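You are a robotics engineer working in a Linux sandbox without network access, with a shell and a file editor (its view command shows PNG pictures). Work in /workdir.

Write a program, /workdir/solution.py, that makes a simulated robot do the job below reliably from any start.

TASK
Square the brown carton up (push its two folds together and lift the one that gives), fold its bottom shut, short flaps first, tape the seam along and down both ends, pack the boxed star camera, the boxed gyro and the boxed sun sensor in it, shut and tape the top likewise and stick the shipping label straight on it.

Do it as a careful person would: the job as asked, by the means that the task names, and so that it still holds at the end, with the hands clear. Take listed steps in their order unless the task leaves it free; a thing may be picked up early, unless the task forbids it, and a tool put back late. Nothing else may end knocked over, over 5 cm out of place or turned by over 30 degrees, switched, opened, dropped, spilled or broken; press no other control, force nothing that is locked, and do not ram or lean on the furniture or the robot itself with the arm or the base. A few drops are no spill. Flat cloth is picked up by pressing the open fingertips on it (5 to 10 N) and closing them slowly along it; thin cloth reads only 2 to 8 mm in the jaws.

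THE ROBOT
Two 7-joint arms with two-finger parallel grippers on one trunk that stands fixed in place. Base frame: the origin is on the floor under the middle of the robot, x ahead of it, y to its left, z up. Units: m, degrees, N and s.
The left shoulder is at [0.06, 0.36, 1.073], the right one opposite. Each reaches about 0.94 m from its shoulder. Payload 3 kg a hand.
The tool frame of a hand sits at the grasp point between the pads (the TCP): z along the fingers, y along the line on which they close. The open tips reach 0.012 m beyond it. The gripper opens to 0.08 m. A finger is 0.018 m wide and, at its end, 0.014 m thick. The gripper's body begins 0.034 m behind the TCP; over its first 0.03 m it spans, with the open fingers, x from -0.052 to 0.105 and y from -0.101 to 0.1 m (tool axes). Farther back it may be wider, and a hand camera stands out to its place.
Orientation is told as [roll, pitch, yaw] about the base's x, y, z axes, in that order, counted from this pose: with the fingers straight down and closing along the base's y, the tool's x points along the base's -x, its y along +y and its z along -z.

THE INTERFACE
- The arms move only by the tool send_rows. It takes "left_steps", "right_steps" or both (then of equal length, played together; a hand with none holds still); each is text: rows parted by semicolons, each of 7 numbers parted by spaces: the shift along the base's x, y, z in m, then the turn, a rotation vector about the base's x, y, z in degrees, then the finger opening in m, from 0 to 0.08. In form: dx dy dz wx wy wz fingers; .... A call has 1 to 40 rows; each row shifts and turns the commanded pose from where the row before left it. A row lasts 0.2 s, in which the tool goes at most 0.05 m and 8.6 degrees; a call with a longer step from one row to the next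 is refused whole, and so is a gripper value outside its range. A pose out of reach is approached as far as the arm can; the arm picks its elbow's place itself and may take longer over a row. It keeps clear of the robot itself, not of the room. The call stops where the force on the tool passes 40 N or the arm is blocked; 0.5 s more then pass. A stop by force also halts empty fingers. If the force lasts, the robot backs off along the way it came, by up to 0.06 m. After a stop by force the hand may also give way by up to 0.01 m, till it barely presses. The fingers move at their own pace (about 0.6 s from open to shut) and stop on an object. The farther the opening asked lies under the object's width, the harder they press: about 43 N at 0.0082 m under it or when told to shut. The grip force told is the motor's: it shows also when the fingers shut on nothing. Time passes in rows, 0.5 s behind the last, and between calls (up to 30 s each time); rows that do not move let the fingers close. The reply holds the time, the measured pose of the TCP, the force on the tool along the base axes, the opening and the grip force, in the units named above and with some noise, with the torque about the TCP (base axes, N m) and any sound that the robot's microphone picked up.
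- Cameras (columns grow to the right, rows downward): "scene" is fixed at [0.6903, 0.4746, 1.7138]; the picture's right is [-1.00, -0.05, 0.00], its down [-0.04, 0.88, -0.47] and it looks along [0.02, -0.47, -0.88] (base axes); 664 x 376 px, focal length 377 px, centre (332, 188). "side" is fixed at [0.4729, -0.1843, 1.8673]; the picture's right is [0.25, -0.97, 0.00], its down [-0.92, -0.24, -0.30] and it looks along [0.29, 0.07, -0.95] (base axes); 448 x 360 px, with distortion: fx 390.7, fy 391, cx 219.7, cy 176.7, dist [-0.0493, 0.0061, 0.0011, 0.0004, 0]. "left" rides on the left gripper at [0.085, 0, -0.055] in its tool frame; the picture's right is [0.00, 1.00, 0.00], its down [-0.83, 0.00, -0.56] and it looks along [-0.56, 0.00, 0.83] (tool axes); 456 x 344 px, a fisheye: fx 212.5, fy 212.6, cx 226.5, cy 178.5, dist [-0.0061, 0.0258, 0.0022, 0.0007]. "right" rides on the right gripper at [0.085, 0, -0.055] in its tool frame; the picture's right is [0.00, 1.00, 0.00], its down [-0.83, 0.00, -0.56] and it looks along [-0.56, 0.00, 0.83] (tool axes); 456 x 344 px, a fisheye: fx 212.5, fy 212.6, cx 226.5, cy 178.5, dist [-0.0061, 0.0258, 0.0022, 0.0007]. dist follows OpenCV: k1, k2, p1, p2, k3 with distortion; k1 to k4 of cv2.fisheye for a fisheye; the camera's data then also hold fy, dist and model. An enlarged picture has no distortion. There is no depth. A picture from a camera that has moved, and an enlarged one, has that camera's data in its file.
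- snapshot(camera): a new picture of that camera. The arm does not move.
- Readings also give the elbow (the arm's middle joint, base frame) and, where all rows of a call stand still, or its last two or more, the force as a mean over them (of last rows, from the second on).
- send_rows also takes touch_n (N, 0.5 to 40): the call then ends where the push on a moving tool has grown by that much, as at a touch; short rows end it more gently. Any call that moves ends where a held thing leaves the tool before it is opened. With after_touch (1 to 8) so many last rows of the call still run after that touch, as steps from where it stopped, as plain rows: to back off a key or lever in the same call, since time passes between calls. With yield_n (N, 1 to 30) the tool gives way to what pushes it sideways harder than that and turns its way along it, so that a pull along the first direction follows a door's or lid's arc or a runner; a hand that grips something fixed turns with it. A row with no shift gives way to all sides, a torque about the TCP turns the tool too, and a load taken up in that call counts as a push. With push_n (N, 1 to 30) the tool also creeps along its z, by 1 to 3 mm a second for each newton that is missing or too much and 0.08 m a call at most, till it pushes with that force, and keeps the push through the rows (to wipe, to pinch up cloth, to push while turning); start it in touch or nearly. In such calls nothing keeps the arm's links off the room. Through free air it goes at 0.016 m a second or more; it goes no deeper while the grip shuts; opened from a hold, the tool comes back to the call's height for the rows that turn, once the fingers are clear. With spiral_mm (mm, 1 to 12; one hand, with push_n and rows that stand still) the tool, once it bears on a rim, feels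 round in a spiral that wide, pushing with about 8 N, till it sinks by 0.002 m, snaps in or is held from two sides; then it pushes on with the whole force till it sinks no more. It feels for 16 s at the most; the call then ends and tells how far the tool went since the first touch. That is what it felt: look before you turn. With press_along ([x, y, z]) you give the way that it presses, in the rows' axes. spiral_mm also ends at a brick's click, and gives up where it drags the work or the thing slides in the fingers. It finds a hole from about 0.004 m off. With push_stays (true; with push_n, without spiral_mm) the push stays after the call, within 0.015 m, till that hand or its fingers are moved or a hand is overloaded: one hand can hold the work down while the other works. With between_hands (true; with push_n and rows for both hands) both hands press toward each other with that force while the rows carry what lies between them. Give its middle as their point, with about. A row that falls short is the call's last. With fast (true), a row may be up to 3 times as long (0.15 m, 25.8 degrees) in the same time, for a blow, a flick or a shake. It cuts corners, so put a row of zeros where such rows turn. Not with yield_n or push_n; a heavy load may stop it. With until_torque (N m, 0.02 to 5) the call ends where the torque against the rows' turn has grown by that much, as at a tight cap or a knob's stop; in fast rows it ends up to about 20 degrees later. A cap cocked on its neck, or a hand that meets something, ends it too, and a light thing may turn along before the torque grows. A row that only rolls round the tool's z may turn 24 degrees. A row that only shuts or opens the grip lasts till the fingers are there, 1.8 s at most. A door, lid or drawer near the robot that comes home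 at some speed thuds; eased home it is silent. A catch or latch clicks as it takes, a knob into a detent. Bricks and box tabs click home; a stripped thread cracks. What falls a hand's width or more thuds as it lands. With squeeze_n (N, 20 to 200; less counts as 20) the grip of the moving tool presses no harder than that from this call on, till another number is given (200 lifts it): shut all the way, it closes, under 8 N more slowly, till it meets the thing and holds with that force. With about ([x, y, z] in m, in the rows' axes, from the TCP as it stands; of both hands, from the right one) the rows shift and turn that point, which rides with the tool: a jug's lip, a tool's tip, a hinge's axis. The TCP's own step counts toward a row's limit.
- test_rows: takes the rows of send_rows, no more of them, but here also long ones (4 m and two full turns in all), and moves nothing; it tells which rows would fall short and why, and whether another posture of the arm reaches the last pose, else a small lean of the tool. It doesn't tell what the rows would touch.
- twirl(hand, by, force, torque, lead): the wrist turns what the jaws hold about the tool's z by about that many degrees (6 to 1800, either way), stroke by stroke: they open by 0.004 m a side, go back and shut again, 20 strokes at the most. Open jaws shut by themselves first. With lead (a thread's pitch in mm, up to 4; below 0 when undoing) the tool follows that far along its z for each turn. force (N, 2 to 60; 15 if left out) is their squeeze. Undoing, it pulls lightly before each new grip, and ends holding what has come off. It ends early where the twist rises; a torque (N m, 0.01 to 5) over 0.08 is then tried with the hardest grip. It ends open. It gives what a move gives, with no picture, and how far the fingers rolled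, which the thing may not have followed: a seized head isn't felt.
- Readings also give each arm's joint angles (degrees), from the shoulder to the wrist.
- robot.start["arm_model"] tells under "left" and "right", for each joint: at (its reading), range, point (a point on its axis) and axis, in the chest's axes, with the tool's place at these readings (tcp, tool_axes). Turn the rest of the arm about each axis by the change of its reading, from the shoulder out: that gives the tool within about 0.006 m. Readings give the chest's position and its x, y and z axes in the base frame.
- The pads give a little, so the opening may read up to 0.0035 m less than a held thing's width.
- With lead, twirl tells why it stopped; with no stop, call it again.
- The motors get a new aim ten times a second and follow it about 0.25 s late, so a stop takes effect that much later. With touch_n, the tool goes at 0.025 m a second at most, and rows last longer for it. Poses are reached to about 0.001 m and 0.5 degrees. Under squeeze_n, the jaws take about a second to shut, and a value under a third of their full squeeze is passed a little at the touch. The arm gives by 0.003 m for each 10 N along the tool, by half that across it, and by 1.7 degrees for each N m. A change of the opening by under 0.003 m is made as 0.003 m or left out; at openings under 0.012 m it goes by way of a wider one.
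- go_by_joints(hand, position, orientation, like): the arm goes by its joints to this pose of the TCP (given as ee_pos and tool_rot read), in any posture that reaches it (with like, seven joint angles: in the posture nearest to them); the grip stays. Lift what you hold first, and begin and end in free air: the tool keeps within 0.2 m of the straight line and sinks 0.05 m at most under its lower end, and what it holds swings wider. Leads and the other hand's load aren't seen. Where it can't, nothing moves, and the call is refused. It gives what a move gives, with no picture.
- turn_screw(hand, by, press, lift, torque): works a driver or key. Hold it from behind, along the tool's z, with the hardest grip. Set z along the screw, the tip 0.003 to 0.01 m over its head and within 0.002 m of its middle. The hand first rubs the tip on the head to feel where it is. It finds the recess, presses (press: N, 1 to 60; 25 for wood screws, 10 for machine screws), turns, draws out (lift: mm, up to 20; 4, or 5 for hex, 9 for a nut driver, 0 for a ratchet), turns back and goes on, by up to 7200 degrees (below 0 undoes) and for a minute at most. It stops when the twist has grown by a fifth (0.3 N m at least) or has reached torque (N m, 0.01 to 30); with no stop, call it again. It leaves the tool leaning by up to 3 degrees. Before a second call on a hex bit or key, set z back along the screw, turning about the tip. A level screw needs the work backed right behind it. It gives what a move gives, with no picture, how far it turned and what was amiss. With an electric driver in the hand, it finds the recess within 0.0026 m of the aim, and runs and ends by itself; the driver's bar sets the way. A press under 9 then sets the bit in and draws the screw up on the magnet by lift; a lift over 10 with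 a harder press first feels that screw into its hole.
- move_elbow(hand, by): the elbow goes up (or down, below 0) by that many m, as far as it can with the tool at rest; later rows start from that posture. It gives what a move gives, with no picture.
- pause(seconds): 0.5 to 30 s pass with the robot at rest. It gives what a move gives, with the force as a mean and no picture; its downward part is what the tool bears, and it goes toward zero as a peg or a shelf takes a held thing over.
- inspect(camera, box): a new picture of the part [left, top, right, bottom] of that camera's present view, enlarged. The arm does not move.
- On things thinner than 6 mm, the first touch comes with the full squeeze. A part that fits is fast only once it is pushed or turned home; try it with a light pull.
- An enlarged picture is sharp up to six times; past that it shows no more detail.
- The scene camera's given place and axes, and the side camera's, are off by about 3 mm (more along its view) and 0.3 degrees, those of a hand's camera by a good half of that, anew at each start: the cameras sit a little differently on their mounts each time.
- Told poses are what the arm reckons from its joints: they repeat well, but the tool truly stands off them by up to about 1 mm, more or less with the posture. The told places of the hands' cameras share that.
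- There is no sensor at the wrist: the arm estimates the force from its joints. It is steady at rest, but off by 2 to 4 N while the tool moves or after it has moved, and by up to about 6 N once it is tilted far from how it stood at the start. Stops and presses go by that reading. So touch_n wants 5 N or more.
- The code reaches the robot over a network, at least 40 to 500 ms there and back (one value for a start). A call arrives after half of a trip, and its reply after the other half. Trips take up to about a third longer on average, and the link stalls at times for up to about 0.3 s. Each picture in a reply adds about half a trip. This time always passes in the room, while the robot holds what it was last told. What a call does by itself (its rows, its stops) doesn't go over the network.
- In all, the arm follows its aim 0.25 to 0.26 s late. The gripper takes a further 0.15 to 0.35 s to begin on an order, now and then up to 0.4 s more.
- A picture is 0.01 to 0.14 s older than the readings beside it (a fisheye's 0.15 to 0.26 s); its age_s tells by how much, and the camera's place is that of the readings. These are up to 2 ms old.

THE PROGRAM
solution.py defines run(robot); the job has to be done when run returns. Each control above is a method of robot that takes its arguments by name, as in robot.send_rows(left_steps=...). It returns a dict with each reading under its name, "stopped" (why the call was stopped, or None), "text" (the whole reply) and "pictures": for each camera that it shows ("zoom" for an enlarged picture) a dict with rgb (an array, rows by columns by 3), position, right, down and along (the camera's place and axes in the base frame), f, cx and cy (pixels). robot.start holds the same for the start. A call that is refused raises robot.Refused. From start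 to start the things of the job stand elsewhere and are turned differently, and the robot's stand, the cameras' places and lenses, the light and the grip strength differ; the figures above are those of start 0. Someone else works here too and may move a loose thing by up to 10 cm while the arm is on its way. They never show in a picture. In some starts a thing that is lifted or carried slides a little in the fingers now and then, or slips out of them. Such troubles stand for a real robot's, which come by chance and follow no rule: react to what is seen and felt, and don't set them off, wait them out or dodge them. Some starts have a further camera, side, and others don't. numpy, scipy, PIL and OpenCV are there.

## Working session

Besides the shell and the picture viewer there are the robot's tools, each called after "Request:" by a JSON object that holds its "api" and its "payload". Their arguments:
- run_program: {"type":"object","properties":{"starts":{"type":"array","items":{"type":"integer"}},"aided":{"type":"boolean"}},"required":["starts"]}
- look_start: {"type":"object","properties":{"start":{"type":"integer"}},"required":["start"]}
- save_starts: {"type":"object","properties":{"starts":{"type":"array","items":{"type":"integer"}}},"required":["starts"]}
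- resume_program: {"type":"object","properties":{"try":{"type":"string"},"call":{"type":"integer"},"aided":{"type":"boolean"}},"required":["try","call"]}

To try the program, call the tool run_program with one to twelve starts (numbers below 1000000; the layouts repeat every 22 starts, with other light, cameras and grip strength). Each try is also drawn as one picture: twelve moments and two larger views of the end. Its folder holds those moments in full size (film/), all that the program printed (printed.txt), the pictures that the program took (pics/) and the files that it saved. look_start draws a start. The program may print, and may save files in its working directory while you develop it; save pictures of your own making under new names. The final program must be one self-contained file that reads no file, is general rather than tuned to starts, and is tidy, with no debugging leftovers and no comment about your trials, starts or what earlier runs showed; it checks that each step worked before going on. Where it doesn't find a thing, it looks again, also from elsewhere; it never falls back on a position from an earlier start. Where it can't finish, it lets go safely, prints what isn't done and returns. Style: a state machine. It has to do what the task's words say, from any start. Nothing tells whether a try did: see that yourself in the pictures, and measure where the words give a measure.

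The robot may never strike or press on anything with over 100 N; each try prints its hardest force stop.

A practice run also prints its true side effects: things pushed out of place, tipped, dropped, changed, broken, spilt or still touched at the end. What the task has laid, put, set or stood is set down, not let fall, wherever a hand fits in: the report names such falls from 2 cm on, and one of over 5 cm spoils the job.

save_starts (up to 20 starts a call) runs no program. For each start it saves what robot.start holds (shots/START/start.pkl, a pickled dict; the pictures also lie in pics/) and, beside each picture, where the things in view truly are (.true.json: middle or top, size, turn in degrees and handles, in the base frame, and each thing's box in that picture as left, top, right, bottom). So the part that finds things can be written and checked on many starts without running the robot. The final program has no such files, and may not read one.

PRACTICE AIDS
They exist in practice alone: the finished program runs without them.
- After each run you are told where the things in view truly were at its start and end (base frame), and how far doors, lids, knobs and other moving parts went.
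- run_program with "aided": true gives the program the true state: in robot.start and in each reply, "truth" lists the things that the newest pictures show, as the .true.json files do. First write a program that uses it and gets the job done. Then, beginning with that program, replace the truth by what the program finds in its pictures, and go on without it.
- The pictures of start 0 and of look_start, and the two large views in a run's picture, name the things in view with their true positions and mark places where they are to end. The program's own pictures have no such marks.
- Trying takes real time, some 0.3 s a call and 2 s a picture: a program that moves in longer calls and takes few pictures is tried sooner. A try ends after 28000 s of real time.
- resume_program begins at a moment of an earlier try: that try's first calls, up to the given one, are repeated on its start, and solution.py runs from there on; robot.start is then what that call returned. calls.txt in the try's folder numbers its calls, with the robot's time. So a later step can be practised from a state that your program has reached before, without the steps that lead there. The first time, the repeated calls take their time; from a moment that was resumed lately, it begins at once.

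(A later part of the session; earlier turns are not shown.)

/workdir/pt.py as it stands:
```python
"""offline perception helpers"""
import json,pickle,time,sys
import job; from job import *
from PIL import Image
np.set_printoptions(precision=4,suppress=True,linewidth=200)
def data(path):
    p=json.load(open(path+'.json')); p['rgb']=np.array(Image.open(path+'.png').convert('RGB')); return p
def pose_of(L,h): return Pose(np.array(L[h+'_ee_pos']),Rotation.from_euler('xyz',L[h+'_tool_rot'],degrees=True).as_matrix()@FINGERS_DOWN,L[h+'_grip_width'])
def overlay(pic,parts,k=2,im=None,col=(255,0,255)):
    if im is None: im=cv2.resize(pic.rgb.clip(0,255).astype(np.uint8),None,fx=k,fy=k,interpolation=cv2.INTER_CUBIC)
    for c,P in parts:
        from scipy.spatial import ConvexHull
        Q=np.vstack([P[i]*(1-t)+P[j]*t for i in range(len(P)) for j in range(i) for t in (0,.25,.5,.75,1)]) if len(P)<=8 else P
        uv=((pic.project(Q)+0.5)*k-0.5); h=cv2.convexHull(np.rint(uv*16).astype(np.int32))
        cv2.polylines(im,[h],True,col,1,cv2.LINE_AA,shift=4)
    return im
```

```bash
cd /workdir && cat mock.py && cat build.sh mall.sh cfg.py tail.py
```

```text
"""kinematic mock: runs the job with ideal perception, to find bugs and reach problems"""
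from pt import *
from q1 import truth_places
import traceback
class Refused(Exception): pass
class Mock:
    Refused=Refused
    def __init__(s,n):
        s.start=pickle.load(open(f'shots/{n}/start.pkl','rb')); s.arm={h:Arm(s.start,h) for h in HANDS}
        s.q={h:np.array(s.start[h+'_joint angles'],float) for h in HANDS}; s.pose={h:pose_of(s.start,h) for h in HANDS}
        s.t=0; s.calls=0; s.joint=0; s.pics=0; s.job=None; s.worst={}; s.wq={}; s.minroom={}
    def reply(s,stopped=None):
        r=dict(stopped=stopped,text='',t=s.t); s.calls+=1
        for h in HANDS:
            p=s.pose[h]; r[h+'_ee_pos']=list(p.p); r[h+'_tool_rot']=list(Rotation.from_matrix(p.R@FINGERS_DOWN).as_euler('xyz',degrees=True))
            r[h+'_grip_width']=p.grip; r[h+'_joint angles']=list(s.q[h]); r[h+'_force']=[0,15*SIDE[h],0]
        return r
    def send_rows(s,touch_n=None,**k):
        n=0
        for h in HANDS:
            if h+'_steps' not in k: continue
            rows=[list(map(float,r.split())) for r in k[h+'_steps'].split(';')]; n=len(rows); assert n<=40
            P=[]
            for r in rows:
                assert np.linalg.norm(r[:3])<=0.05 and np.linalg.norm(r[3:6])<=8.6 and 0<=r[6]<=0.08,r
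                p=s.pose[h]; s.pose[h]=Pose(p.p+r[:3],Rotation.from_rotvec(r[3:6],degrees=True).as_matrix()@p.R,r[6]); P.append(s.pose[h])
                q=s.arm[h].inverse(s.pose[h],s.q[h],ease=1)
                if q is None: print('   !! short',s.job.state,h,s.pose[h].p,s.q[h].round()); q=s.arm[h].posture(s.pose[h]); q=s.q[h] if q is None else q
                s.q[h]=q; key=(s.job.state,h); st=s.arm[h].strain(q)
                if st>s.worst.get(key,0): s.worst[key]=st; s.wq[key]=q.round().astype(int).tolist()
            j=s.job; B=j.blocks(*[n for n in j.places if not(np.linalg.norm(j.places[n][:2]-s.pose[h].p[:2])<0.06)])
            c=clearance(j.body.swept(h,P[::2]),B)
            if VERB and c<0.005 and j.state!='take_label': print('   close',j.state,h,round(c,3),P[0].p,P[-1].p,[n for n in j.places if clearance(j.body.swept(h,P[::2]),j.blocks(n))<0.005])
            s.minroom[j.state]=min(s.minroom.get(j.state,1),c)
        s.t+=n*0.2+0.9
        if touch_n and touch_n<10:
            return s.reply('the force changed by as much as was asked')
        return s.reply()
    def pause(s,seconds): s.t+=seconds; return s.reply()
    def go_by_joints(s,hand,position,orientation,like):
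        p=Pose(np.array(position),Rotation.from_euler('xyz',orientation,degrees=True).as_matrix()@FINGERS_DOWN,s.pose[hand].grip)
        q=s.arm[hand].inverse(p,like,ease=0)
        if q is None: raise Refused('joints')
        path=np.array([s.arm[hand].forward(a)[0] for a in np.linspace(s.q[hand],q,20)]); d=path[-1]-path[0]; u=((path-path[0])@d/(d@d+1e-9)).clip(0,1)
        dev=np.linalg.norm(path-path[0]-np.outer(u,d),axis=1).max(); sink=min(path[0,2],path[-1,2])-path[:,2].min()
        if dev>0.15 or sink>0.035: print('   joints?',s.job.state,hand,s.q[hand].round(),'->',q.round(),round(dev,3),round(sink,3),'low',path[:,2].min().round(3))
        if VERB: print('   joints',s.job.state,hand,s.q[hand].round(),'->',q.round())
        s.q[hand]=q; s.pose[hand]=p; s.t+=4; s.joint+=1; return s.reply()
class MJob(Job):
    def slip(s): s.body.robot.pics+=1; return np.zeros(3)
    def search(s,*names):
        s.look_from({hand: Pose(place, FINGERS_DOWN, OPEN) for hand, place in SURVEY_PLACES[0].items()})
        s.places.update(s.P); s.carton=s.C
    def still_there(s,n,p): return True
    def fit_carton(s,p,form,x,wide=False): return x
    def see_packed(s,n,p): return None
    def take(s,name,hand,way,pose,width):
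        b=s.body; op=b.pose; b.pose=lambda h: op(h)._replace(grip=width); Job.take(s,name,hand,way,pose,width); del b.pose
        s.log.append(f'{name[:4]}:{hand[0]}{round(np.degrees(np.arcsin(pose.R[2,0])))}'+('L' if width>0.072 else '')+('R' if abs(way[-1].R[2,1])>0.1 else ''))
    def put_on_table(s,x,pose): s.log.append('(%.2f %.2f %d)'%tuple(x[:3])); Job.put_on_table(s,x,pose)
    def label_slip(s): return np.zeros(3)
    def check_laid(s): s.see_carton(("labelled", np.r_[s.carton[:8], LABEL_PLACE])); return "press_label"
def look(s,*h): s.robot.pics+=len(h); return [None]*len(h)
job.Outline=lambda *a: None
job.fit=lambda p,shape,g,*a: Fit(np.array(g[0],float),1,1)
job.taped_shares=lambda *a: [1,1,1]
Body.look=look
VERB=len(sys.argv)==2
LEAF={0:(1.077,-.098,-11),1:(1.03,-.025,6),2:(1.01,.065,-16),3:(1.009,.11,-5),4:(1.038,.091,-11),5:(1.026,.047,-17),6:(1.087,.038,-2),7:(1.044,.109,0),8:(1.069,-.045,1),9:(1.003,-.006,-5),10:(1.091,.058,4),11:(1.09,.04,-1),12:(1.03,.08,-2),16:(1.066,-.049,-10),18:(1.057,.053,-8),20:(1.1,.027,-8),21:(1.096,-.034,1)}
for n in map(int,sys.argv[1:]):
    r=Mock(n); j=MJob(r); r.job=j; j.P=truth_places(n); j.C=j.P.pop('lying'); j.log=[]
    j.P['tape gun']=j.P.pop('gun'); j.P['label feeder']=j.P.pop('feeder'); j.P['leaflet']=vec(*LEAF.get(n,(1.1,0,0)))
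    t0=time.time()
    while j.state!='done':
        st=j.state; t1=time.time(); j.step()
        if VERB: print(st,round(r.t),'cpu',round(time.time()-t1,1),{h[0]:(round(float(r.worst.get((st,h),0)),1),r.wq.get((st,h)) if r.worst.get((st,h),0)>4 else '') for h in HANDS},round(r.minroom.get(st,1),3))
    print(n,'last',st,'y',round(j.work_y,2),round(j.tape_y,2),round(j.upend_y,2),'t',round(r.t),'cpu',round(time.time()-t0),' '.join(j.log),{k:round(v*1000) for k,v in r.minroom.items() if v<0.008})
#!/bin/bash
cd /workdir && cat src/[0-9]*.py > job.py && cat job.py tail.py > devjob.py
cat > solution.py <<'F'
import sys, shutil
sys.path.insert(0, '/workdir')
shutil.copy('/workdir/devjob.py', 'devjob_copy.txt')
from devjob import run
F
./build.sh; (python3 mock.py 0 1 2 3 4 5 6 7 8 9 10 > m1.txt 2>&1 &  python3 mock.py 11 12 13 14 15 16 17 18 19 20 21 > m2.txt 2>&1; wait); cat m1.txt m2.txt | cut -c1-330
RESUME=None
WATCH=('square_up','tip_over','fold_','spread','drag','tape','label','pack','push_gyro','set_down','take')
def hook(job): return False


# ================================================================ development tail (not in the final program)
import sys, os, pickle, time, traceback
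np.set_printoptions(precision=4, suppress=True, linewidth=220, legacy='1.25')
exec(open('/workdir/cfg.py').read())
SHOW = []
class Tap:
    def __init__(s, robot): s._r = robot; s.start = robot.start; s.Refused = robot.Refused; s.n = 0; s.t = robot.start.get('t', 0); s.truth = {}; s.note(robot.start)
    def note(s, r):
        if r.get('truth'): s.truth = {t['name']: t for t in r['truth']}
    def __getattr__(s, name):
        fn = getattr(s._r, name)
        def call(**k):
            fr = sys._getframe(1)
            while fr.f_back and not isinstance(fr.f_locals.get('self'), Job): fr = fr.f_back
            try: r = fn(**k)
            except Exception as e:
                print(f'  REFUSED {name}: {str(e)[:300]}'); raise
            s.n += 1; s.t = r.get('t', s.t); s.note(r)
            line = f'  [{s.n} {s.t:.0f}s] {fr.f_code.co_name}:{fr.f_lineno} {name[:4]}'
            if 'left_ee_pos' in r:
                for h in HANDS:
                    if h + '_steps' in k or k.get('hand') == h:
                        line += f" | {h[0].upper()} {np.array(r[h+'_ee_pos'])} F{np.round(r[h+'_force']).astype(int)} g{r[h+'_grip_width']} q{np.round(r[h+'_joint angles']).astype(int)}"
                ex = [l for l in r['text'].split('\n') if l and not l.startswith(('t:', 'left_', 'right_', 'chest', 'left joints allow', 'right joints allow', 'stops so far'))]
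                if ex: line += '\n      TEXT ' + ' / '.join(ex)[:400]
                if any(w in fr.f_code.co_name for w in WATCH): line += '\n      ' + s.brief()
                if fr.f_code.co_name == 'tape' and 'top' in fr.f_locals:
                    P = Pose(vec(*r['right_ee_pos']), Rotation.from_euler('xyz', r['right_tool_rot'], degrees=True).as_matrix() @ FINGERS_DOWN, 0)
                    line += ' roller ' + str(((P.p + P.R @ GUN_ROLLER - fr.f_locals['top']) @ fr.f_locals['M']).round(4))
            else: line += ' ' + str(k.get('camera'))
            print(' '.join(line.split(' ')).replace('   ', ' ').replace('  ', ' '), flush=True)
            return r
        return call
    def brief(s, keys=None):
        out = []
        for n, t in s.truth.items():
            if keys and not any(k in n for k in keys): continue
            if 'now' in t:
                if 'back wall' in n or 'right wall' in n: continue
                w = n.split()[2:]; out.append(f"{w[0][0]}{w[1][0]}={t['now']}" if n.startswith('brown') else f"{n}={t['now']}")
            elif keys or n == 'brown carton' or any(k in n for k in SHOW): out.append(f"{n.replace('boxed ', '')} {t.get('centre', t.get('top'))} y{t.get('yaw')} t{t.get('tilt')}")
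        return 'truth: ' + ' '.join(out)
_find, _fit = find, fit
def fit(*a, **k):
    f = _fit(*a, **k); FITS.append(f); return f
FITS = []
def find(name, *a, **k):
    del FITS[:]; x = _find(name, *a, **k)
    key = {'tape gun': ('gun',), 'label feeder': ('label',), 'leaflet': ('leaflet',)}.get(name, (name,) if name in BOXES else ('brown',))
    print(f'    find {name}: {x} fits', [(round(f.match, 2), round(f.seen, 2)) + (() if x is not None else (f.x.round(3).tolist(),)) for f in FITS], TAP.brief(key)); return x
_slip = Job.gun_slip
def slip(self):
    x = None
    try: x = _slip(self)
    finally: print('    slip', self.grasp.name, x, TAP.brief((self.grasp.name,)))
    return x
Job.gun_slip = slip
_ls = Job.label_slip
def label_slip(self):
    del FITS[:]; x = _ls(self); print('    slip label', x, FITS, TAP.brief(('shipping',))); return x
Job.label_slip = label_slip
_shares = taped_shares
def taped_shares(*a):
    s = _shares(*a); print('    shares', np.round(s, 2)); return s
def run(robot):
    global TAP
    so = sys.stdout; sys.stdout = open('log.txt', 'w'); w0 = time.time(); summary = []
    try:
        TAP = Tap(robot)
        if 'arm_model' not in robot.start or robot.start.get('t', 0) > 1:
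            n, job = pickle.load(open('/workdir/runs/' + RESUME, 'rb')); job.body.robot = TAP; TAP.n = n
            for k, v in Job(type('R', (), {'start': pickle.load(open('/workdir/shots/0/start.pkl', 'rb'))})).__dict__.items(): job.__dict__.setdefault(k, v)
        else: job = Job(TAP)
        while job.state != 'done':
            job.body.robot = None; pickle.dump((TAP.n, job), open(f'state_{TAP.n}.pkl', 'wb')); job.body.robot = TAP
            state = job.state; print(f'STATE {state} call {TAP.n} t={TAP.t:.0f} wall={time.time()-w0:.0f}', flush=True)
            SHOW[:] = ['shipping'] if 'label' in state else job.to_do[:1] if state == 'pack' else ['gyro'] if 'gyro' in state else []
            if hook(job): break
            job.step()
        if job.form == 'labelled': print('LABEL', job.carton, TAP.brief(('shipping', 'inside')))
        so.write(f'last state {state} t={TAP.t:.0f}\n')
    except Exception:
        traceback.print_exc(file=sys.stdout); so.write(traceback.format_exc()[-500:])
    finally:
        sys.stdout.close(); sys.stdout = so
        so.write(''.join(l for l in open('log.txt') if not l.startswith((' ', 'STATE', 'Trace')))[:500])
```

```bash
cd /workdir && cat src/6_job.py
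```

```text
# ---------------------------------------------------------------- the job

Grasp = namedtuple("Grasp", "name hand place pose")

SURVEY_PLACES = [{"left": vec(0.67, 0.27, 1.1), "right": vec(0.67, -0.22, 1.1)},
                 {"left": vec(0.62, 0.45, 1.15), "right": vec(0.62, -0.45, 1.15)},
                 {"left": vec(0.72, 0.15, 1.12), "right": vec(0.72, -0.15, 1.12)}]
WATCH_EYES = [{"left": vec(-0.12, 0.3, 0.44), "right": vec(-0.12, -0.3, 0.44)},
              {"left": vec(0.04, 0.34, 0.42), "right": vec(0.04, -0.34, 0.42)}]
TAPE_EYES = {"left": vec(-0.25, 0.2, 0.16), "right": vec(0.16, -0.24, 0.12)}


def moved(a, b, period=360):
    return np.linalg.norm(a[:2] - b[:2]) > 0.012 or abs(wrap(a[2] - b[2], period)) > 8


def is_small(slip, shift, turn):
    return np.hypot(*slip[:2]) < shift and abs(slip[2]) < turn


class Job:
    """Each state is a method that returns the name of the next one. After a trouble, recover leads back to the work."""

    ATTEMPTS = 8
    RESUMED_AT = {"square_up": "check_squared", "tip_over": "check_tipped", "put_gun_back": "check_tape",
                  "lay_label": "check_laid"}

    def __init__(self, robot):
        self.body = Body(robot)
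        self.state, self.interrupted, self.visits = "survey", None, Counter()
        self.to_do = ["squaring", "bottom", *PACKING, "top", "label"]
        self.places, self.edges, self.gun_taken_from = {}, {}, []
        self.form, self.carton = "flat", None
        self.work_y = self.tape_y = self.upend_y = self.grasp = self.handle = None

    def run(self):
        while self.state != "done":
            self.step()

    def step(self):
        stage = self.state, self.form, len(self.to_do)
        self.visits[stage] += 1
        state = self.state if self.visits[stage] <= self.ATTEMPTS else "finish"
        try:
            self.state = getattr(self, state)()
        except (Trouble, self.body.robot.Refused) as trouble:
            print(f"{state}: {trouble}")
            self.visits[stage] += 2 * isinstance(trouble, Knock)
            if state != "recover":
                self.interrupted = state
            self.state = "recover"

    # ------------------------------------------------------------ looking

    def blocks(self, *names):
        return [b for name in names if name in self.places for b in MODELS[name].blocks(self.places[name])]

    def carton_blocks(self):
        return [] if self.carton is None else MODELS[self.form].blocks(self.carton)

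    def obstacles(self, *but):
        return self.blocks(*(name for name in self.places if name not in but)) + self.carton_blocks()

    def travel(self, goals, like=None):
        self.body.travel(goals, self.obstacles(), like)

    def look_from(self, goals, carton=None):
        obstacles = self.blocks(*self.places) + (carton or self.carton_blocks())
        self.body.travel({hand: self.body.arms[hand].drawn_in(goal) for hand, goal in goals.items()}, obstacles)
        for hand in goals:
            self.body.keep_posture(hand)
        return self.body.look(*goals)

    def in_front(self, name):
        """What may hide a thing. The flat carton is too low to hide a loose one."""
        others = ("tape gun", "label feeder") if name in LOOSE_THINGS else LOOSE_THINGS
        hiding = self.blocks(*(other for other in others if other != name))
        return hiding + (self.carton_blocks() if self.form != "flat" or name == "leaflet" else [])

    def search(self, *names):
        """Look over the whole table for these things, from further places while one is missing."""
        missing = list(names)
        for places in SURVEY_PLACES:
            pictures = self.look_from({hand: Pose(place, FINGERS_DOWN, OPEN) for hand, place in places.items()})
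            for name in list(missing):
                x = find(name, pictures, self.in_front(name))
                if x is not None and name == "flat":
                    self.carton = x
                elif x is not None:
                    self.places[name] = x
                if x is not None:
                    missing.remove(name)
            if set(missing) <= {"leaflet"}:
                return pictures
        raise Trouble("cannot find the " + " and the ".join(missing).replace("flat", "carton"))

    def still_there(self, name, pictures):
        """Fit a loose thing anew in close pictures; tell whether it was where it had been."""
        before = self.places[name]
        x = find(name, pictures, self.in_front(name), near=[before])
        if x is None:
            self.search(name)
            return False
        self.places[name] = x
        return not moved(before, x, 180 if name in BOXES else 360)

    def fit_carton(self, pictures, form, x, wide=False):
        guesses = [x] + ([np.r_[x[:4], 20, 20, x[6:]], np.r_[x[:6], 10, 10]] if form in RIM else [])
        if wide:
            changes = [(*shift, 0) for shift in itertools.product((-0.06, 0, 0.06), repeat=2)]
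            guesses = [x + np.r_[change, np.zeros(len(x) - 3)] for change in changes + [(0, 0, a) for a in (-60, -30, 30, 60)]]
        return find(form, pictures, self.blocks("tape gun", "label feeder"), self.blocks("leaflet"), guesses)

    def see_carton(self, *options):
        """Look at the carton and note how it stands: as it was last seen, or as one of these (form, parameters)."""
        options = [(form, np.array(x, float)) for form, x in options] or [(self.form, self.carton)]
        foot = placed(options[0][1])[0]
        for eyes in WATCH_EYES:
            goals = {hand: looking(foot + eye, foot + UP * 0.1) for hand, eye in eyes.items()}
            pictures = self.look_from(goals, MODELS[options[0][0]].blocks(options[0][1]))
            for wide, (form, x) in itertools.product((False, True), options):
                found = self.fit_carton(pictures, form, x, wide)
                if found is not None:
                    self.form, self.carton = form, found
                    return pictures
        raise Trouble("the carton does not stand as it should")

    def rim(self, above=0.0):
        return placed(self.carton, RIM[self.form] + above)

    # ------------------------------------------------------------ picking up and setting down

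    def take(self, name, hand, way, pose, width):
        """Come down on a thing by this way, grip it and lift it a little. It is then held as if gripped at the pose."""
        body = self.body
        body.move(solo(hand, way[0]))
        if body.move(solo(hand, *way[1:]), speed=0.06, spin=20, touch=10):
            raise Trouble(f"the fingers have met something on their way to the {name}")
        body.set_grip(hand, 0.0)
        picture, = body.look(hand)
        if abs(body.pose(hand).grip - width) > 0.005 or not lies_at(name, self.places[name], picture):
            raise Trouble(f"the fingers missed the {name}")
        blocks = self.blocks(name)
        body.load[hand] = (skin(blocks, 0.03) - pose.p) @ pose.R
        self.grasp = Grasp(name, hand, self.places.pop(name), pose)
        body.move(solo(hand, shifted(body.aim[hand], UP * 0.025)), speed=0.08)
        return picture

    def set_down(self, pose, opening, above=0.03):
        """Lower the thing in the hand until it stands, which should be at this pose of the hand, and let go."""
        body, hand = self.body, self.grasp.hand
        body.move(solo(hand, shifted(pose, UP * above)), speed=0.1)
        body.move(solo(hand, shifted(pose, UP * -0.008)), touch=6)
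        if body.pose(hand).p[2] > pose.p[2] + above - 0.005:
            raise Trouble(f"the {self.grasp.name} has met something")
        body.let_go(hand, opening)
        self.grasp = None

    def put_on_table(self, x, pose):
        name, hand = self.grasp[:2]
        self.travel({hand: shifted(pose, UP * 0.045)})
        slip = self.gun_slip() if name == "tape gun" else None
        self.set_down(pose if slip is None else making_up_for(pose, slip), pose.grip, 0.04)
        self.places[name] = x
        self.body.move(solo(hand, shifted(self.body.aim[hand], UP * 0.09)), speed=0.15)

    def reach_for_gun(self):
        for _ in range(3):
            self.travel({"right": shifted(gun_grip(self.places["tape gun"], 0.05), vec(0.02, 0, 0.16))})
            if self.still_there("tape gun", self.body.look("right")):
                return
        raise Trouble("the tape gun keeps moving")

    def take_gun(self):
        if not self.still_there("tape gun", self.body.look("right")):
            raise Trouble("the tape gun has been moved")
        x = self.places["tape gun"]
        pose = gun_grip(x, 0.05)
        self.gun_taken_from.append(x)
        picture = self.take("tape gun", "right", [shifted(pose, UP * 0.045), pose], pose, 0.022)
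        self.handle = Outline(picture, pose, "red", gun_blocks(x)[0])

    def gun_slip(self):
        """How the gun has slid and turned between the pads since it was gripped; None if far."""
        slip = self.handle.slip(*self.body.look("right"))
        return np.zeros(3) if slip is not None and is_small(slip, 0.004, 2.5) else slip

    def grip_cost(self, name, x, grip, obstacles):
        """How tight and how far away this grip on a box at x is; infinite where the hand has no room or reach."""
        way = grip.way(name, x)
        overreach = max(map(self.body.arms[grip.hand].overreach, way))
        if overreach > 0.006:
            return np.inf
        points = hand_points(way)
        room = min(clearance(points, obstacles), points[:, 2].min() - TABLE + 0.004)
        return grip.unease(name) + 400 * max(0, 0.015 - room) + 80 * max(0, overreach + 0.02) if room > 0.005 else np.inf

    def grip_strain(self, name, x, grip, obstacles):
        """How awkward the arm's posture is for this grip; infinite where it has none."""
        pose, arm = grip.way(name, x)[-1], self.body.arms[grip.hand]
        q = arm.posture(pose)
        if q is None or arm.follow(q, [shifted(pose, UP * 0.09)]) is None or arm.link_clearance(q, obstacles) < 0:
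            return np.inf
        return arm.strain(q)

    def best_grip(self, name, x, grips, obstacles):
        """The grip with the most room and the easiest posture, with what it costs; None if none will do."""
        costs = {grip: self.grip_cost(name, x, grip, obstacles) for grip in grips}
        best, least = None, np.inf
        for grip in sorted(costs, key=costs.get)[:30]:
            if costs[grip] < least and (cost := costs[grip] + self.grip_strain(name, x, grip, obstacles)) < least:
                best, least = grip, cost
        return best, least

    def take_box(self, name, grips):
        """Pick a box up by the best of these grips, and return that grip; None if none will do."""
        for _ in range(3):
            grip, _ = self.best_grip(name, self.places[name], grips, self.obstacles(name))
            if grip is None:
                return None
            self.travel({OTHER[grip.hand]: self.parked(OTHER[grip.hand])})
            self.travel({grip.hand: shifted(grip.way(name, self.places[name])[-1], UP * 0.09)})
            if self.still_there(name, self.body.look(grip.hand)):
                x = self.places[name]
                self.take(name, grip.hand, grip.way(name, x), grip.pose(name, x), grip.width(name))
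                return grip
        raise Trouble(f"the {name} keeps moving")

    def parked(self, hand):
        """The hand's present pose if that is high up on its own side, else one that is."""
        aim = self.body.aim[hand]
        if aim.p[2] > 1.04 and SIDE[hand] * aim.p[1] > 0.36:
            return aim
        return Pose(vec(0.55, SIDE[hand] * 0.42, 1.1), FINGERS_DOWN, OPEN)

    def move_box_aside(self, name, needed):
        """Set a box down where it is clear of the needed room and easy to pick up for packing."""
        grip = self.take_box(name, moving_grips(name))
        if grip is None:
            raise Trouble(f"there is no way to grip the {name}")
        self.put_box_down(grip, needed)

    def put_box_down(self, grip, needed):
        name, here = self.grasp.name, self.body.aim[grip.hand].p
        obstacles, options = self.obstacles(), []
        for x, y in itertools.product(np.arange(0.58, 0.79, 0.04), np.arange(min(self.edges[grip.hand] - 0.045, 0.59), 0.2, -0.035)):
            spot = vec(x, y * SIDE[grip.hand], 0, TABLE)
            footprint = turning_room(spot)[:2 * len(CIRCLE)]
            room = min(clearance(footprint, obstacles) - 0.02, np.linalg.norm(needed - placed(spot)[0] - UP * 0.02, axis=1).min() - 0.07)
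            options.append((min(room, 0.02) - 0.03 * np.linalg.norm(spot[:2] - here[:2]), spot))
        now = heading(self.body.aim[grip.hand].R[:, 0]) - grip.turn

        def easy(way):
            return (self.grip_cost(name, spot, way, obstacles) < way.unease(name) + leeway
                    and self.grip_strain(name, spot, way, obstacles) < 3 + leeway)

        for leeway, (_, spot) in itertools.product((1, 5), sorted(options, key=lambda option: -option[0])[:20]):
            for turn in sorted(range(0, 360, 45), key=lambda turn: abs(wrap(turn - now))):
                spot[2] = turn
                if easy(grip) and any(map(easy, packing_grips(name))):
                    return self.put_on_table(spot, grip.pose(name, spot))
        raise Trouble(f"there is no room for the {name}")

    # ------------------------------------------------------------ states: getting ready

    def survey(self):
        pictures = self.search(*LOOSE_THINGS, "flat", "leaflet")
        self.edges = {hand: table_reach(p, SIDE[hand], self.obstacles()) for hand, p in zip(HANDS, pictures)}
        return "make_room"

    def choose_spots(self):
        """Where to work on the carton and where to tape it, clear of the feeder and of the gun's own place."""
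        feeder = self.blocks("label feeder")
        self.work_y, self.upend_y = (
            max(np.arange(-0.06, 0.021, 0.01), key=lambda y: min(clearance(room + LEFT * y, feeder), 0.02) + 0.05 * y)
            for room in (squaring_room(0), upending_room(0)))
        home = self.gun_places()[0]
        gun = np.vstack([hand_points([gun_grip(home, 0.05)]), skin(gun_blocks(home), 0.03)])

        def room_at(y):
            x = vec(TAPE_X, y, TAPE_TURN, 0, 90, 90, 90, 90)
            carton, far_hand = standing_blocks("top", x), hand_points([taping_pose(*placed(x, RIM["top"]), -0.14, -0.05, 30)])
            return min(clearance(gun, carton), clearance(skin(feeder), carton) - 0.08, clearance(far_hand, self.blocks("leaflet")),
                       0.03) - 0.05 * abs(y + 0.03)

        self.tape_y = max(np.arange(-0.05, 0.031, 0.01), key=room_at)

    def work_room(self):
        room = [upending_room(self.upend_y), turning_room((TAPE_X, self.tape_y, 0)), turning_room(PACKING_PLACE)]
        if self.form == "flat":
            room += [squaring_room(self.work_y), sliding_room(self.carton, self.work_y)]
        return np.vstack(room)

    def needed_room(self):
        return np.vstack([self.work_room()] + [self.gun_room(x) for x in self.gun_places()])
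< truncated lines 298-430 >
...d(at, RIM[self.form])[0], at[2], short, angle, 0.0) for at in np.linspace(x[:3], to, 9)]
        self.travel({OTHER[hand]: self.parked(OTHER[hand])})
        self.travel({hand: shifted(way[0], way[0].R[:, 2] * -0.06, grip)})
        body.move(solo(hand, gripping(way[0], grip)), speed=0.1)
        body.set_grip(hand, 0.0)
        body.move(solo(hand, *way), speed=0.1)
        body.set_grip(hand, grip)
        body.move(solo(hand, shifted(way[-1], way[-1].R[:, 2] * -0.06, grip)))
        self.see_carton((self.form, (*to, *x[3:])))
        if np.linalg.norm(self.carton[:2] - to[:2]) > 0.015 or abs(self.carton[2] - to[2]) > 4:
            raise Trouble("the carton has not followed the hand")

    def turn_for_taping(self):
        self.drag("right", False, vec(TAPE_X, self.tape_y, TAPE_TURN))
        return "fold_long_flaps"

    def fold_long_flaps(self):
        body, step = self.body, partial(long_flap_step, *self.rim())
        first = min(*self.carton[6:8], 0)
        tilt = 30 - 0.7 * first
        self.travel(both_shifted(step(first, 0.06, tilt, 0.03), up=0.07))
        body.move([step(first, 0.06, tilt, 0.015)], speed=0.12)
        inward = [step(first * 0.55, 0.06, 30 - 0.42 * first)] + [step(angle, 0.05, 30 + max(0, angle - 15) / 6) for angle in (0, 15, 30, 45)]
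        down = [step(angle, 0.05, 40) for angle in (60, 75, 90, 97)]
        body.move(inward + down, speed=0.05, dwell=25)
        body.move(down[::-1] + [step(45, 0.05, 40), step(30, 0.05, 40)], speed=0.08)
        self.carton[6:8] = 52
        self.see_carton()
        if min(self.carton[6:8]) < 38:
            raise Trouble("a long flap has sprung back")
        return "tape"

    def raise_gun(self, pose):
        """Pick the gun up and hold it ready for taping; tell how it has slipped on the way."""
        self.take_gun()
        self.travel({"right": pose})
        self.body.keep_posture("right", TAPE_POSTURE)
        slip = self.gun_slip()
        if slip is None or not is_small(slip, 0.004, 7):
            raise Trouble("the tape gun has slid in the fingers")
        return slip

    def tape(self):
        body, (top, M) = self.body, self.rim(SHUT)
        across, seam = M[:, 0], M[:, 1]

        def beside_seam(up, out=0.0):
            return touching(top + across * (0.055 + out) + seam * 0.032 + UP * up, UP, leaning(across, -40), OPEN)

        def roll(hold, *stations, **how):
            touched = body.move([{"left": hold, "right": making_up_for(taping_pose(top, M, *at), slip)} for at in stations], **how)
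            if body.pose("right").grip > 0.027:
                raise Trouble("the tape gun has caught on the carton")
            return touched

        self.reach_for_gun()
        hold, shut = shutting(top, M, 90, 0.007), [shutting(top, M, angle) for angle in (38, 50, 58, 66, 74, 82, 90)]
        self.travel({"left": shifted(shutting(top, M, 45), UP * 0.08)})
        body.move(solo("left", shut[0]))
        body.move(solo("left", *shut, hold), speed=0.017, dwell=2)
        try:
            slip = self.raise_gun(taping_pose(top - across * 0.15, M, -0.1, 0.1, 30))
        except Trouble:
            body.move(solo("left", *shut[::-1]), speed=0.03)
            raise
        roll(hold, (-0.15, 0.06, 30), (-0.14, -0.05, 30))
        if not roll(hold, (-0.112, -0.05, 30), touch=5):
            raise Trouble("the gun does not feel the carton")
        held = slipped(body.pose("right"), slip)
        wall = (held.p + held.R @ GUN_ROLLER - top) @ seam
        roll(hold, (wall + 0.004, -0.05, 30), speed=0.02, dwell=2)
        roll(hold, (wall + 0.004, -0.016, 30), speed=0.03)
        roll(hold, (wall - 0.003, -0.008, 30), (wall - 0.003, 0.008, 30), (wall + 0.006, 0.015, 28), speed=0.03)
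        roll(hold, (-0.104, 0.014, 25), (-0.1, 0.003, 22), speed=0.02)
        roll(hold, (-0.06, 0.003, 15), (0, 0.003, 5), speed=0.05)
        body.move(solo("left", shifted(hold, UP * 0.045), shifted(hold, UP * 0.055 + across * 0.12), beside_seam(0.05, 0.05), beside_seam(0.01)))
        hold = beside_seam(-0.009)
        roll(hold, (0, 0.003, 5), speed=0.02)
        roll(hold, (0.05, 0.002, -25), (0.085, 0.001, -55), (0.104, 0, -70), speed=0.08, spin=35)
        roll(hold, (0.114, 0.011, -74), (0.128, 0.008, -78), (0.135, -0.003, -82), (0.134, -0.014, -85), speed=0.03)
        roll(hold, (0.119, -0.014, -85), speed=0.02)
        roll(hold, (0.119, -0.055, -85), speed=0.03)
        roll(hold, (0.12, -0.055, -45), speed=0.1, spin=25)
        for along, angle in ((0.123, -35), (0.123, -31), (0.123, -27)):
            roll(hold, (along, -0.055, angle), speed=0.05, dwell=1)
            if "snap" in body.heard:
                break
        roll(hold, (0.16, -0.048, -35), speed=0.06)
        roll(beside_seam(0.03), (0.16, 0.1, -35), speed=0.15)
        body.move([{"left": beside_seam(0.09, 0.15), "right": taping_pose(top - across * 0.2, M, 0.06, 0.1, -35)}])
        self.carton[4:8] = 90
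        return "put_gun_back"

    def put_gun_back(self):
        spot = self.gun_taken_from[0 if self.form == "top" else -1]
        self.put_on_table(spot, gun_grip(spot, 0.05))
        return "check_tape"

    def check_tape(self):
        pictures = self.see_carton()
        top = self.rim(SHUT)[0]
        pictures += self.look_from({hand: looking(top + eye, top - UP * 0.03) for hand, eye in TAPE_EYES.items()})
        far_end, seam, near_end = taped_shares(pictures, *self.rim(SHUT))
        if seam < 0.65 or min(far_end, near_end) < 0.4:
            return "tape"
        self.tick_off(self.form)
        return "tip_over" if self.form == "bottom" else "take_label"

    def spread_flaps(self):
        """Bend the long flaps outward, to make room for the hand."""
        body, step = self.body, partial(long_flap_step, *self.rim(), inside=True)
        first = max(*self.carton[6:8], 0)
        self.travel(both_shifted(step(first, 0.055, 20, 0.016), up=0.045))
        body.move([step(first, 0.055, 20, 0.016)], speed=0.08)
        body.move([step(angle, 0.055, 20) for angle in (-20, -40, -55, -65)], speed=0.04, dwell=20)
        body.move([step(-45, 0.055, 20), step(-30, 0.06, 20)], speed=0.06)
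        body.move([both_shifted(body.aim, up=0.06)])
        self.carton[6:8] = -35
        self.see_carton()
        if max(self.carton[6:8]) > -22:
            raise Trouble("a long flap has sprung back")
        return "turn_for_packing"

    # ------------------------------------------------------------ states: packing

    def turn_for_packing(self):
        self.drag("left", True, PACKING_PLACE)
        return "pack"

    def packed_place(self, name):
        way, (rim, M) = PACKING[name], self.rim()
        return vec(*(rim + M[:, 0] * way.across)[:2], self.carton[2] + 90 * way.long_grip, FLOOR + way.floor)

    def pack(self):
        body, name = self.body, self.to_do[0]
        grip = self.take_box(name, packing_grips(name))
        if grip is None:
            self.move_box_aside(name, self.needed_room())
            return "pack"
        way = PACKING[name]
        pose = box_grip(name, self.packed_place(name), -self.rim()[1][:, 0], way.lean, way.overhang, 0.0)
        self.travel({grip.hand: raised(pose, 0.975)})
        body.move(solo(grip.hand, shifted(pose, UP * 0.1)), speed=0.15)
        self.set_down(pose, OPEN if way.long_grip else 0.07)
        body.move(solo(grip.hand, raised(body.aim[grip.hand], 0.975)), speed=0.12)
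        self.see_packed(name, body.look(grip.hand))
        return self.after_packing(name)

    def after_packing(self, name):
        self.tick_off(name)
        if name == "gyro":
            return "push_gyro_to_wall"
        self.see_carton()
        return "pack" if self.to_do[0] in BOXES else "fold_short_flaps"

    def see_packed(self, name, pictures):
        if find(name, pictures, near=[self.packed_place(name)]) is None:
            raise Trouble(f"the {name} is not seen in the carton")

    def is_in_carton(self, name):
        rim, M = self.rim()
        picture, = self.look_from({"left": looking(rim + vec(-0.05, 0.02, 0.28), rim), "right": self.parked("right")})[:1]
        return any(np.all(np.abs((np.r_[spot, 0] - rim) @ M)[:2] < (HALF_WIDTH, HALF_LENGTH))
                   for spot in picture.spots(BOXES[name].colour, 0.05, 6e-4))

    def push_gyro_to_wall(self):
        body, hand, (rim, M) = self.body, "right", self.rim()
        foot = vec(*rim[:2], FLOOR + 0.036)

        def at(back, up=0.0):
            return Pose(foot - M[:, 0] * back + UP * up, leaning(-M[:, 0], min(17 + 400 * back, 35)), 0.02)

        self.travel({"left": self.parked("left")})
        self.travel({hand: at(0.047, 0.18)})
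        body.move(solo(hand, at(0.047, 0.05)), speed=0.15)
        if not body.move(solo(hand, at(0.047)), touch=10):
            body.move(solo(hand, at(0.008)), speed=0.03)
        body.move(solo(hand, at(0.03, 0.01), at(0.03, 0.18)), speed=0.12)
        self.see_packed("gyro", body.look(hand))
        self.see_carton()
        return "pack"

    # ------------------------------------------------------------ states: the label

    def take_label(self):
        body, feeder = self.body, self.places["label feeder"]
        label = placed(feeder, FEEDER_TOP)[0]
        self.travel({"right": self.parked("right")})
        if not self.still_there("label feeder", self.look_from({"left": looking(label + vec(-0.14, 0, 0.2), label)})):
            return "take_label"
        at = partial(peeling, self.places["label feeder"])
        self.travel({"left": at(0.075, 0.03, 0.03)}, PINCH_POSTURE)
        body.move(solo("left", at(0.06, 0.003, 0.03)), speed=0.1)
        body.move(solo("left", at(0.018, 0.003, 0.03), at(0.0195, 0.016, 0.03)), speed=0.04)
        body.set_grip("left", 0.0)
        body.load["left"] = (label_corners(*placed(feeder, FEEDER_TOP)) - body.aim["left"].p) @ body.aim["left"].R
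        body.move(solo("left", at(0.06, 0.02, 0.0), at(0.12, 0.075, 0.0, 38)), speed=0.05)
        return "lay_label"

    def label_slip(self):
        """How the label, whose far end lies on the carton, has slid in the fingers; None if it is not in them."""
        shape = partial(held_label_shape, self.body.pose("left"))
        seen = fit(self.body.look(*HANDS), shape, [(0, 0, turn, 20, 48) for turn in (0, -15, 15)], (0.004, 0.004, 4, 4, 4))
        return seen.x[:3] if seen.match > 0.6 and is_small(seen.x, 0.03, 45) else None

    def lay_label(self):
        """Lay the label's far end on the carton, set it straight, and hold it down while the fingers let go."""
        body, x, slip = self.body, label_on(np.r_[self.carton, LABEL_PLACE]), np.zeros(3)

        def at(*stage, **how):
            return making_up_for(laying(x, *stage, **how), slip)

        self.travel({"right": shifted(pressing(x, 0.07, 0.07, -35), LEFT * -0.05)})
        body.move(solo("left", raised(body.aim["left"], at(48, 38, 0.04).p[2]), at(48, 38, 0.04)), speed=0.15)
        for tries_left in (2, 1, 0):
            body.move(solo("left", at(48, 38, 0.005), at(30, 43), at(14, 48)), speed=0.03, spin=15)
            seen = self.label_slip()
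            if seen is None or is_small(seen - slip, 0.012, 4) or not tries_left:
                break
            body.move(solo("left", at(30, 43), at(48, 38, 0.03)), speed=0.05, spin=20)
            slip = seen
            body.move(solo("left", at(48, 38, 0.03)), speed=0.05, spin=20)
        body.move(solo("right", pressing(x, 0.036, 0.03, -35)), speed=0.1)
        body.move(solo("right", pressing(x, 0.036, -0.006, -35)), speed=0.03, dwell=3)
        body.let_go("left", 0.014)
        body.move(solo("left", at(14, 48, grip=0.02, back=0.03)), speed=0.02)
        body.move(solo("left", at(14, 48, grip=0.02, back=0.08)), speed=0.08)
        body.move(solo("right", pressing(x, 0.036, 0.06, -35)), speed=0.1)
        return "check_laid"

    def check_laid(self):
        if self.body.holds("left"):
            self.see_carton()
            return "lay_label"
        self.see_carton(("top", self.carton[:8]), ("labelled", np.r_[self.carton[:8], LABEL_PLACE]))
        return "press_label" if self.form == "labelled" else "take_label"

    def press_label(self):
        body, x = self.body, label_on(self.carton)
        self.travel({"left": self.parked("left")})
        self.travel({"right": pressing(x, 0.036, 0.04)})
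        for along in (0.036, 0, -0.038):
            body.move(solo("right", pressing(x, along, 0.024)), speed=0.1)
            body.move(solo("right", pressing(x, along, -0.006)), speed=0.03, dwell=5)
            body.move(solo("right", pressing(x, along, 0.024)), speed=0.06)
        return "check_label"

    def check_label(self):
        self.see_carton()
        if np.all(np.abs(self.carton[8:]) < (HALF_WIDTH - LABEL_HALF_WIDTH + 0.005, HALF_LENGTH - 1.5 * LABEL_THIRD, 8)):
            self.tick_off("label")
        else:
            print("The label sticks askew or over an edge.")
        return "finish"

    # ------------------------------------------------------------ states: after a trouble, and at the end

    def tick_off(self, step):
        self.to_do = [other for other in self.to_do if other != step]

    def free_hands(self):
        """Draw the hands back, and set a box or the gun down where it was taken from, unless it is lost."""
        body, grasp = self.body, self.grasp
        if grasp and body.pose(grasp.hand).grip < 0.012:
            body.let_go(grasp.hand, 0.0)
            self.grasp = None
        body.back_off()
        if self.grasp:
            self.travel({OTHER[grasp.hand]: self.parked(OTHER[grasp.hand])})
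            self.put_on_table(grasp.place, grasp.pose)

    def recover(self):
        """Free the hands, see where things are now, and take the work up again."""
        self.free_hands()
        following = self.RESUMED_AT.get(self.interrupted, self.interrupted)
        if self.form == "flat" and following != "check_squared":
            return "survey"
        if not following.startswith("check"):
            self.see_carton()
        if following == "pack" and self.to_do[0] not in self.places and self.to_do[0] in BOXES and self.is_in_carton(self.to_do[0]):
            following = self.after_packing(self.to_do[0])
        self.search("tape gun", *(name for name in BOXES if name in self.to_do))
        return following

    def finish(self):
        for _ in range(3):
            try:
                self.free_hands()
                if self.body.holds("left"):
                    self.travel({"left": laying(label_on(np.r_[self.carton, LABEL_PLACE]), 48, 38, 0.01)})
                    self.body.let_go("left", 0.03)
                self.travel({hand: self.parked(hand) for hand in HANDS})
                break
            except (Trouble, self.body.robot.Refused) as trouble:
                print(f"finish: {trouble}")
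        if self.to_do:
            print("Not done:", ", ".join(self.to_do))
        return "done"


def run(robot):
    Job(robot).run()
```

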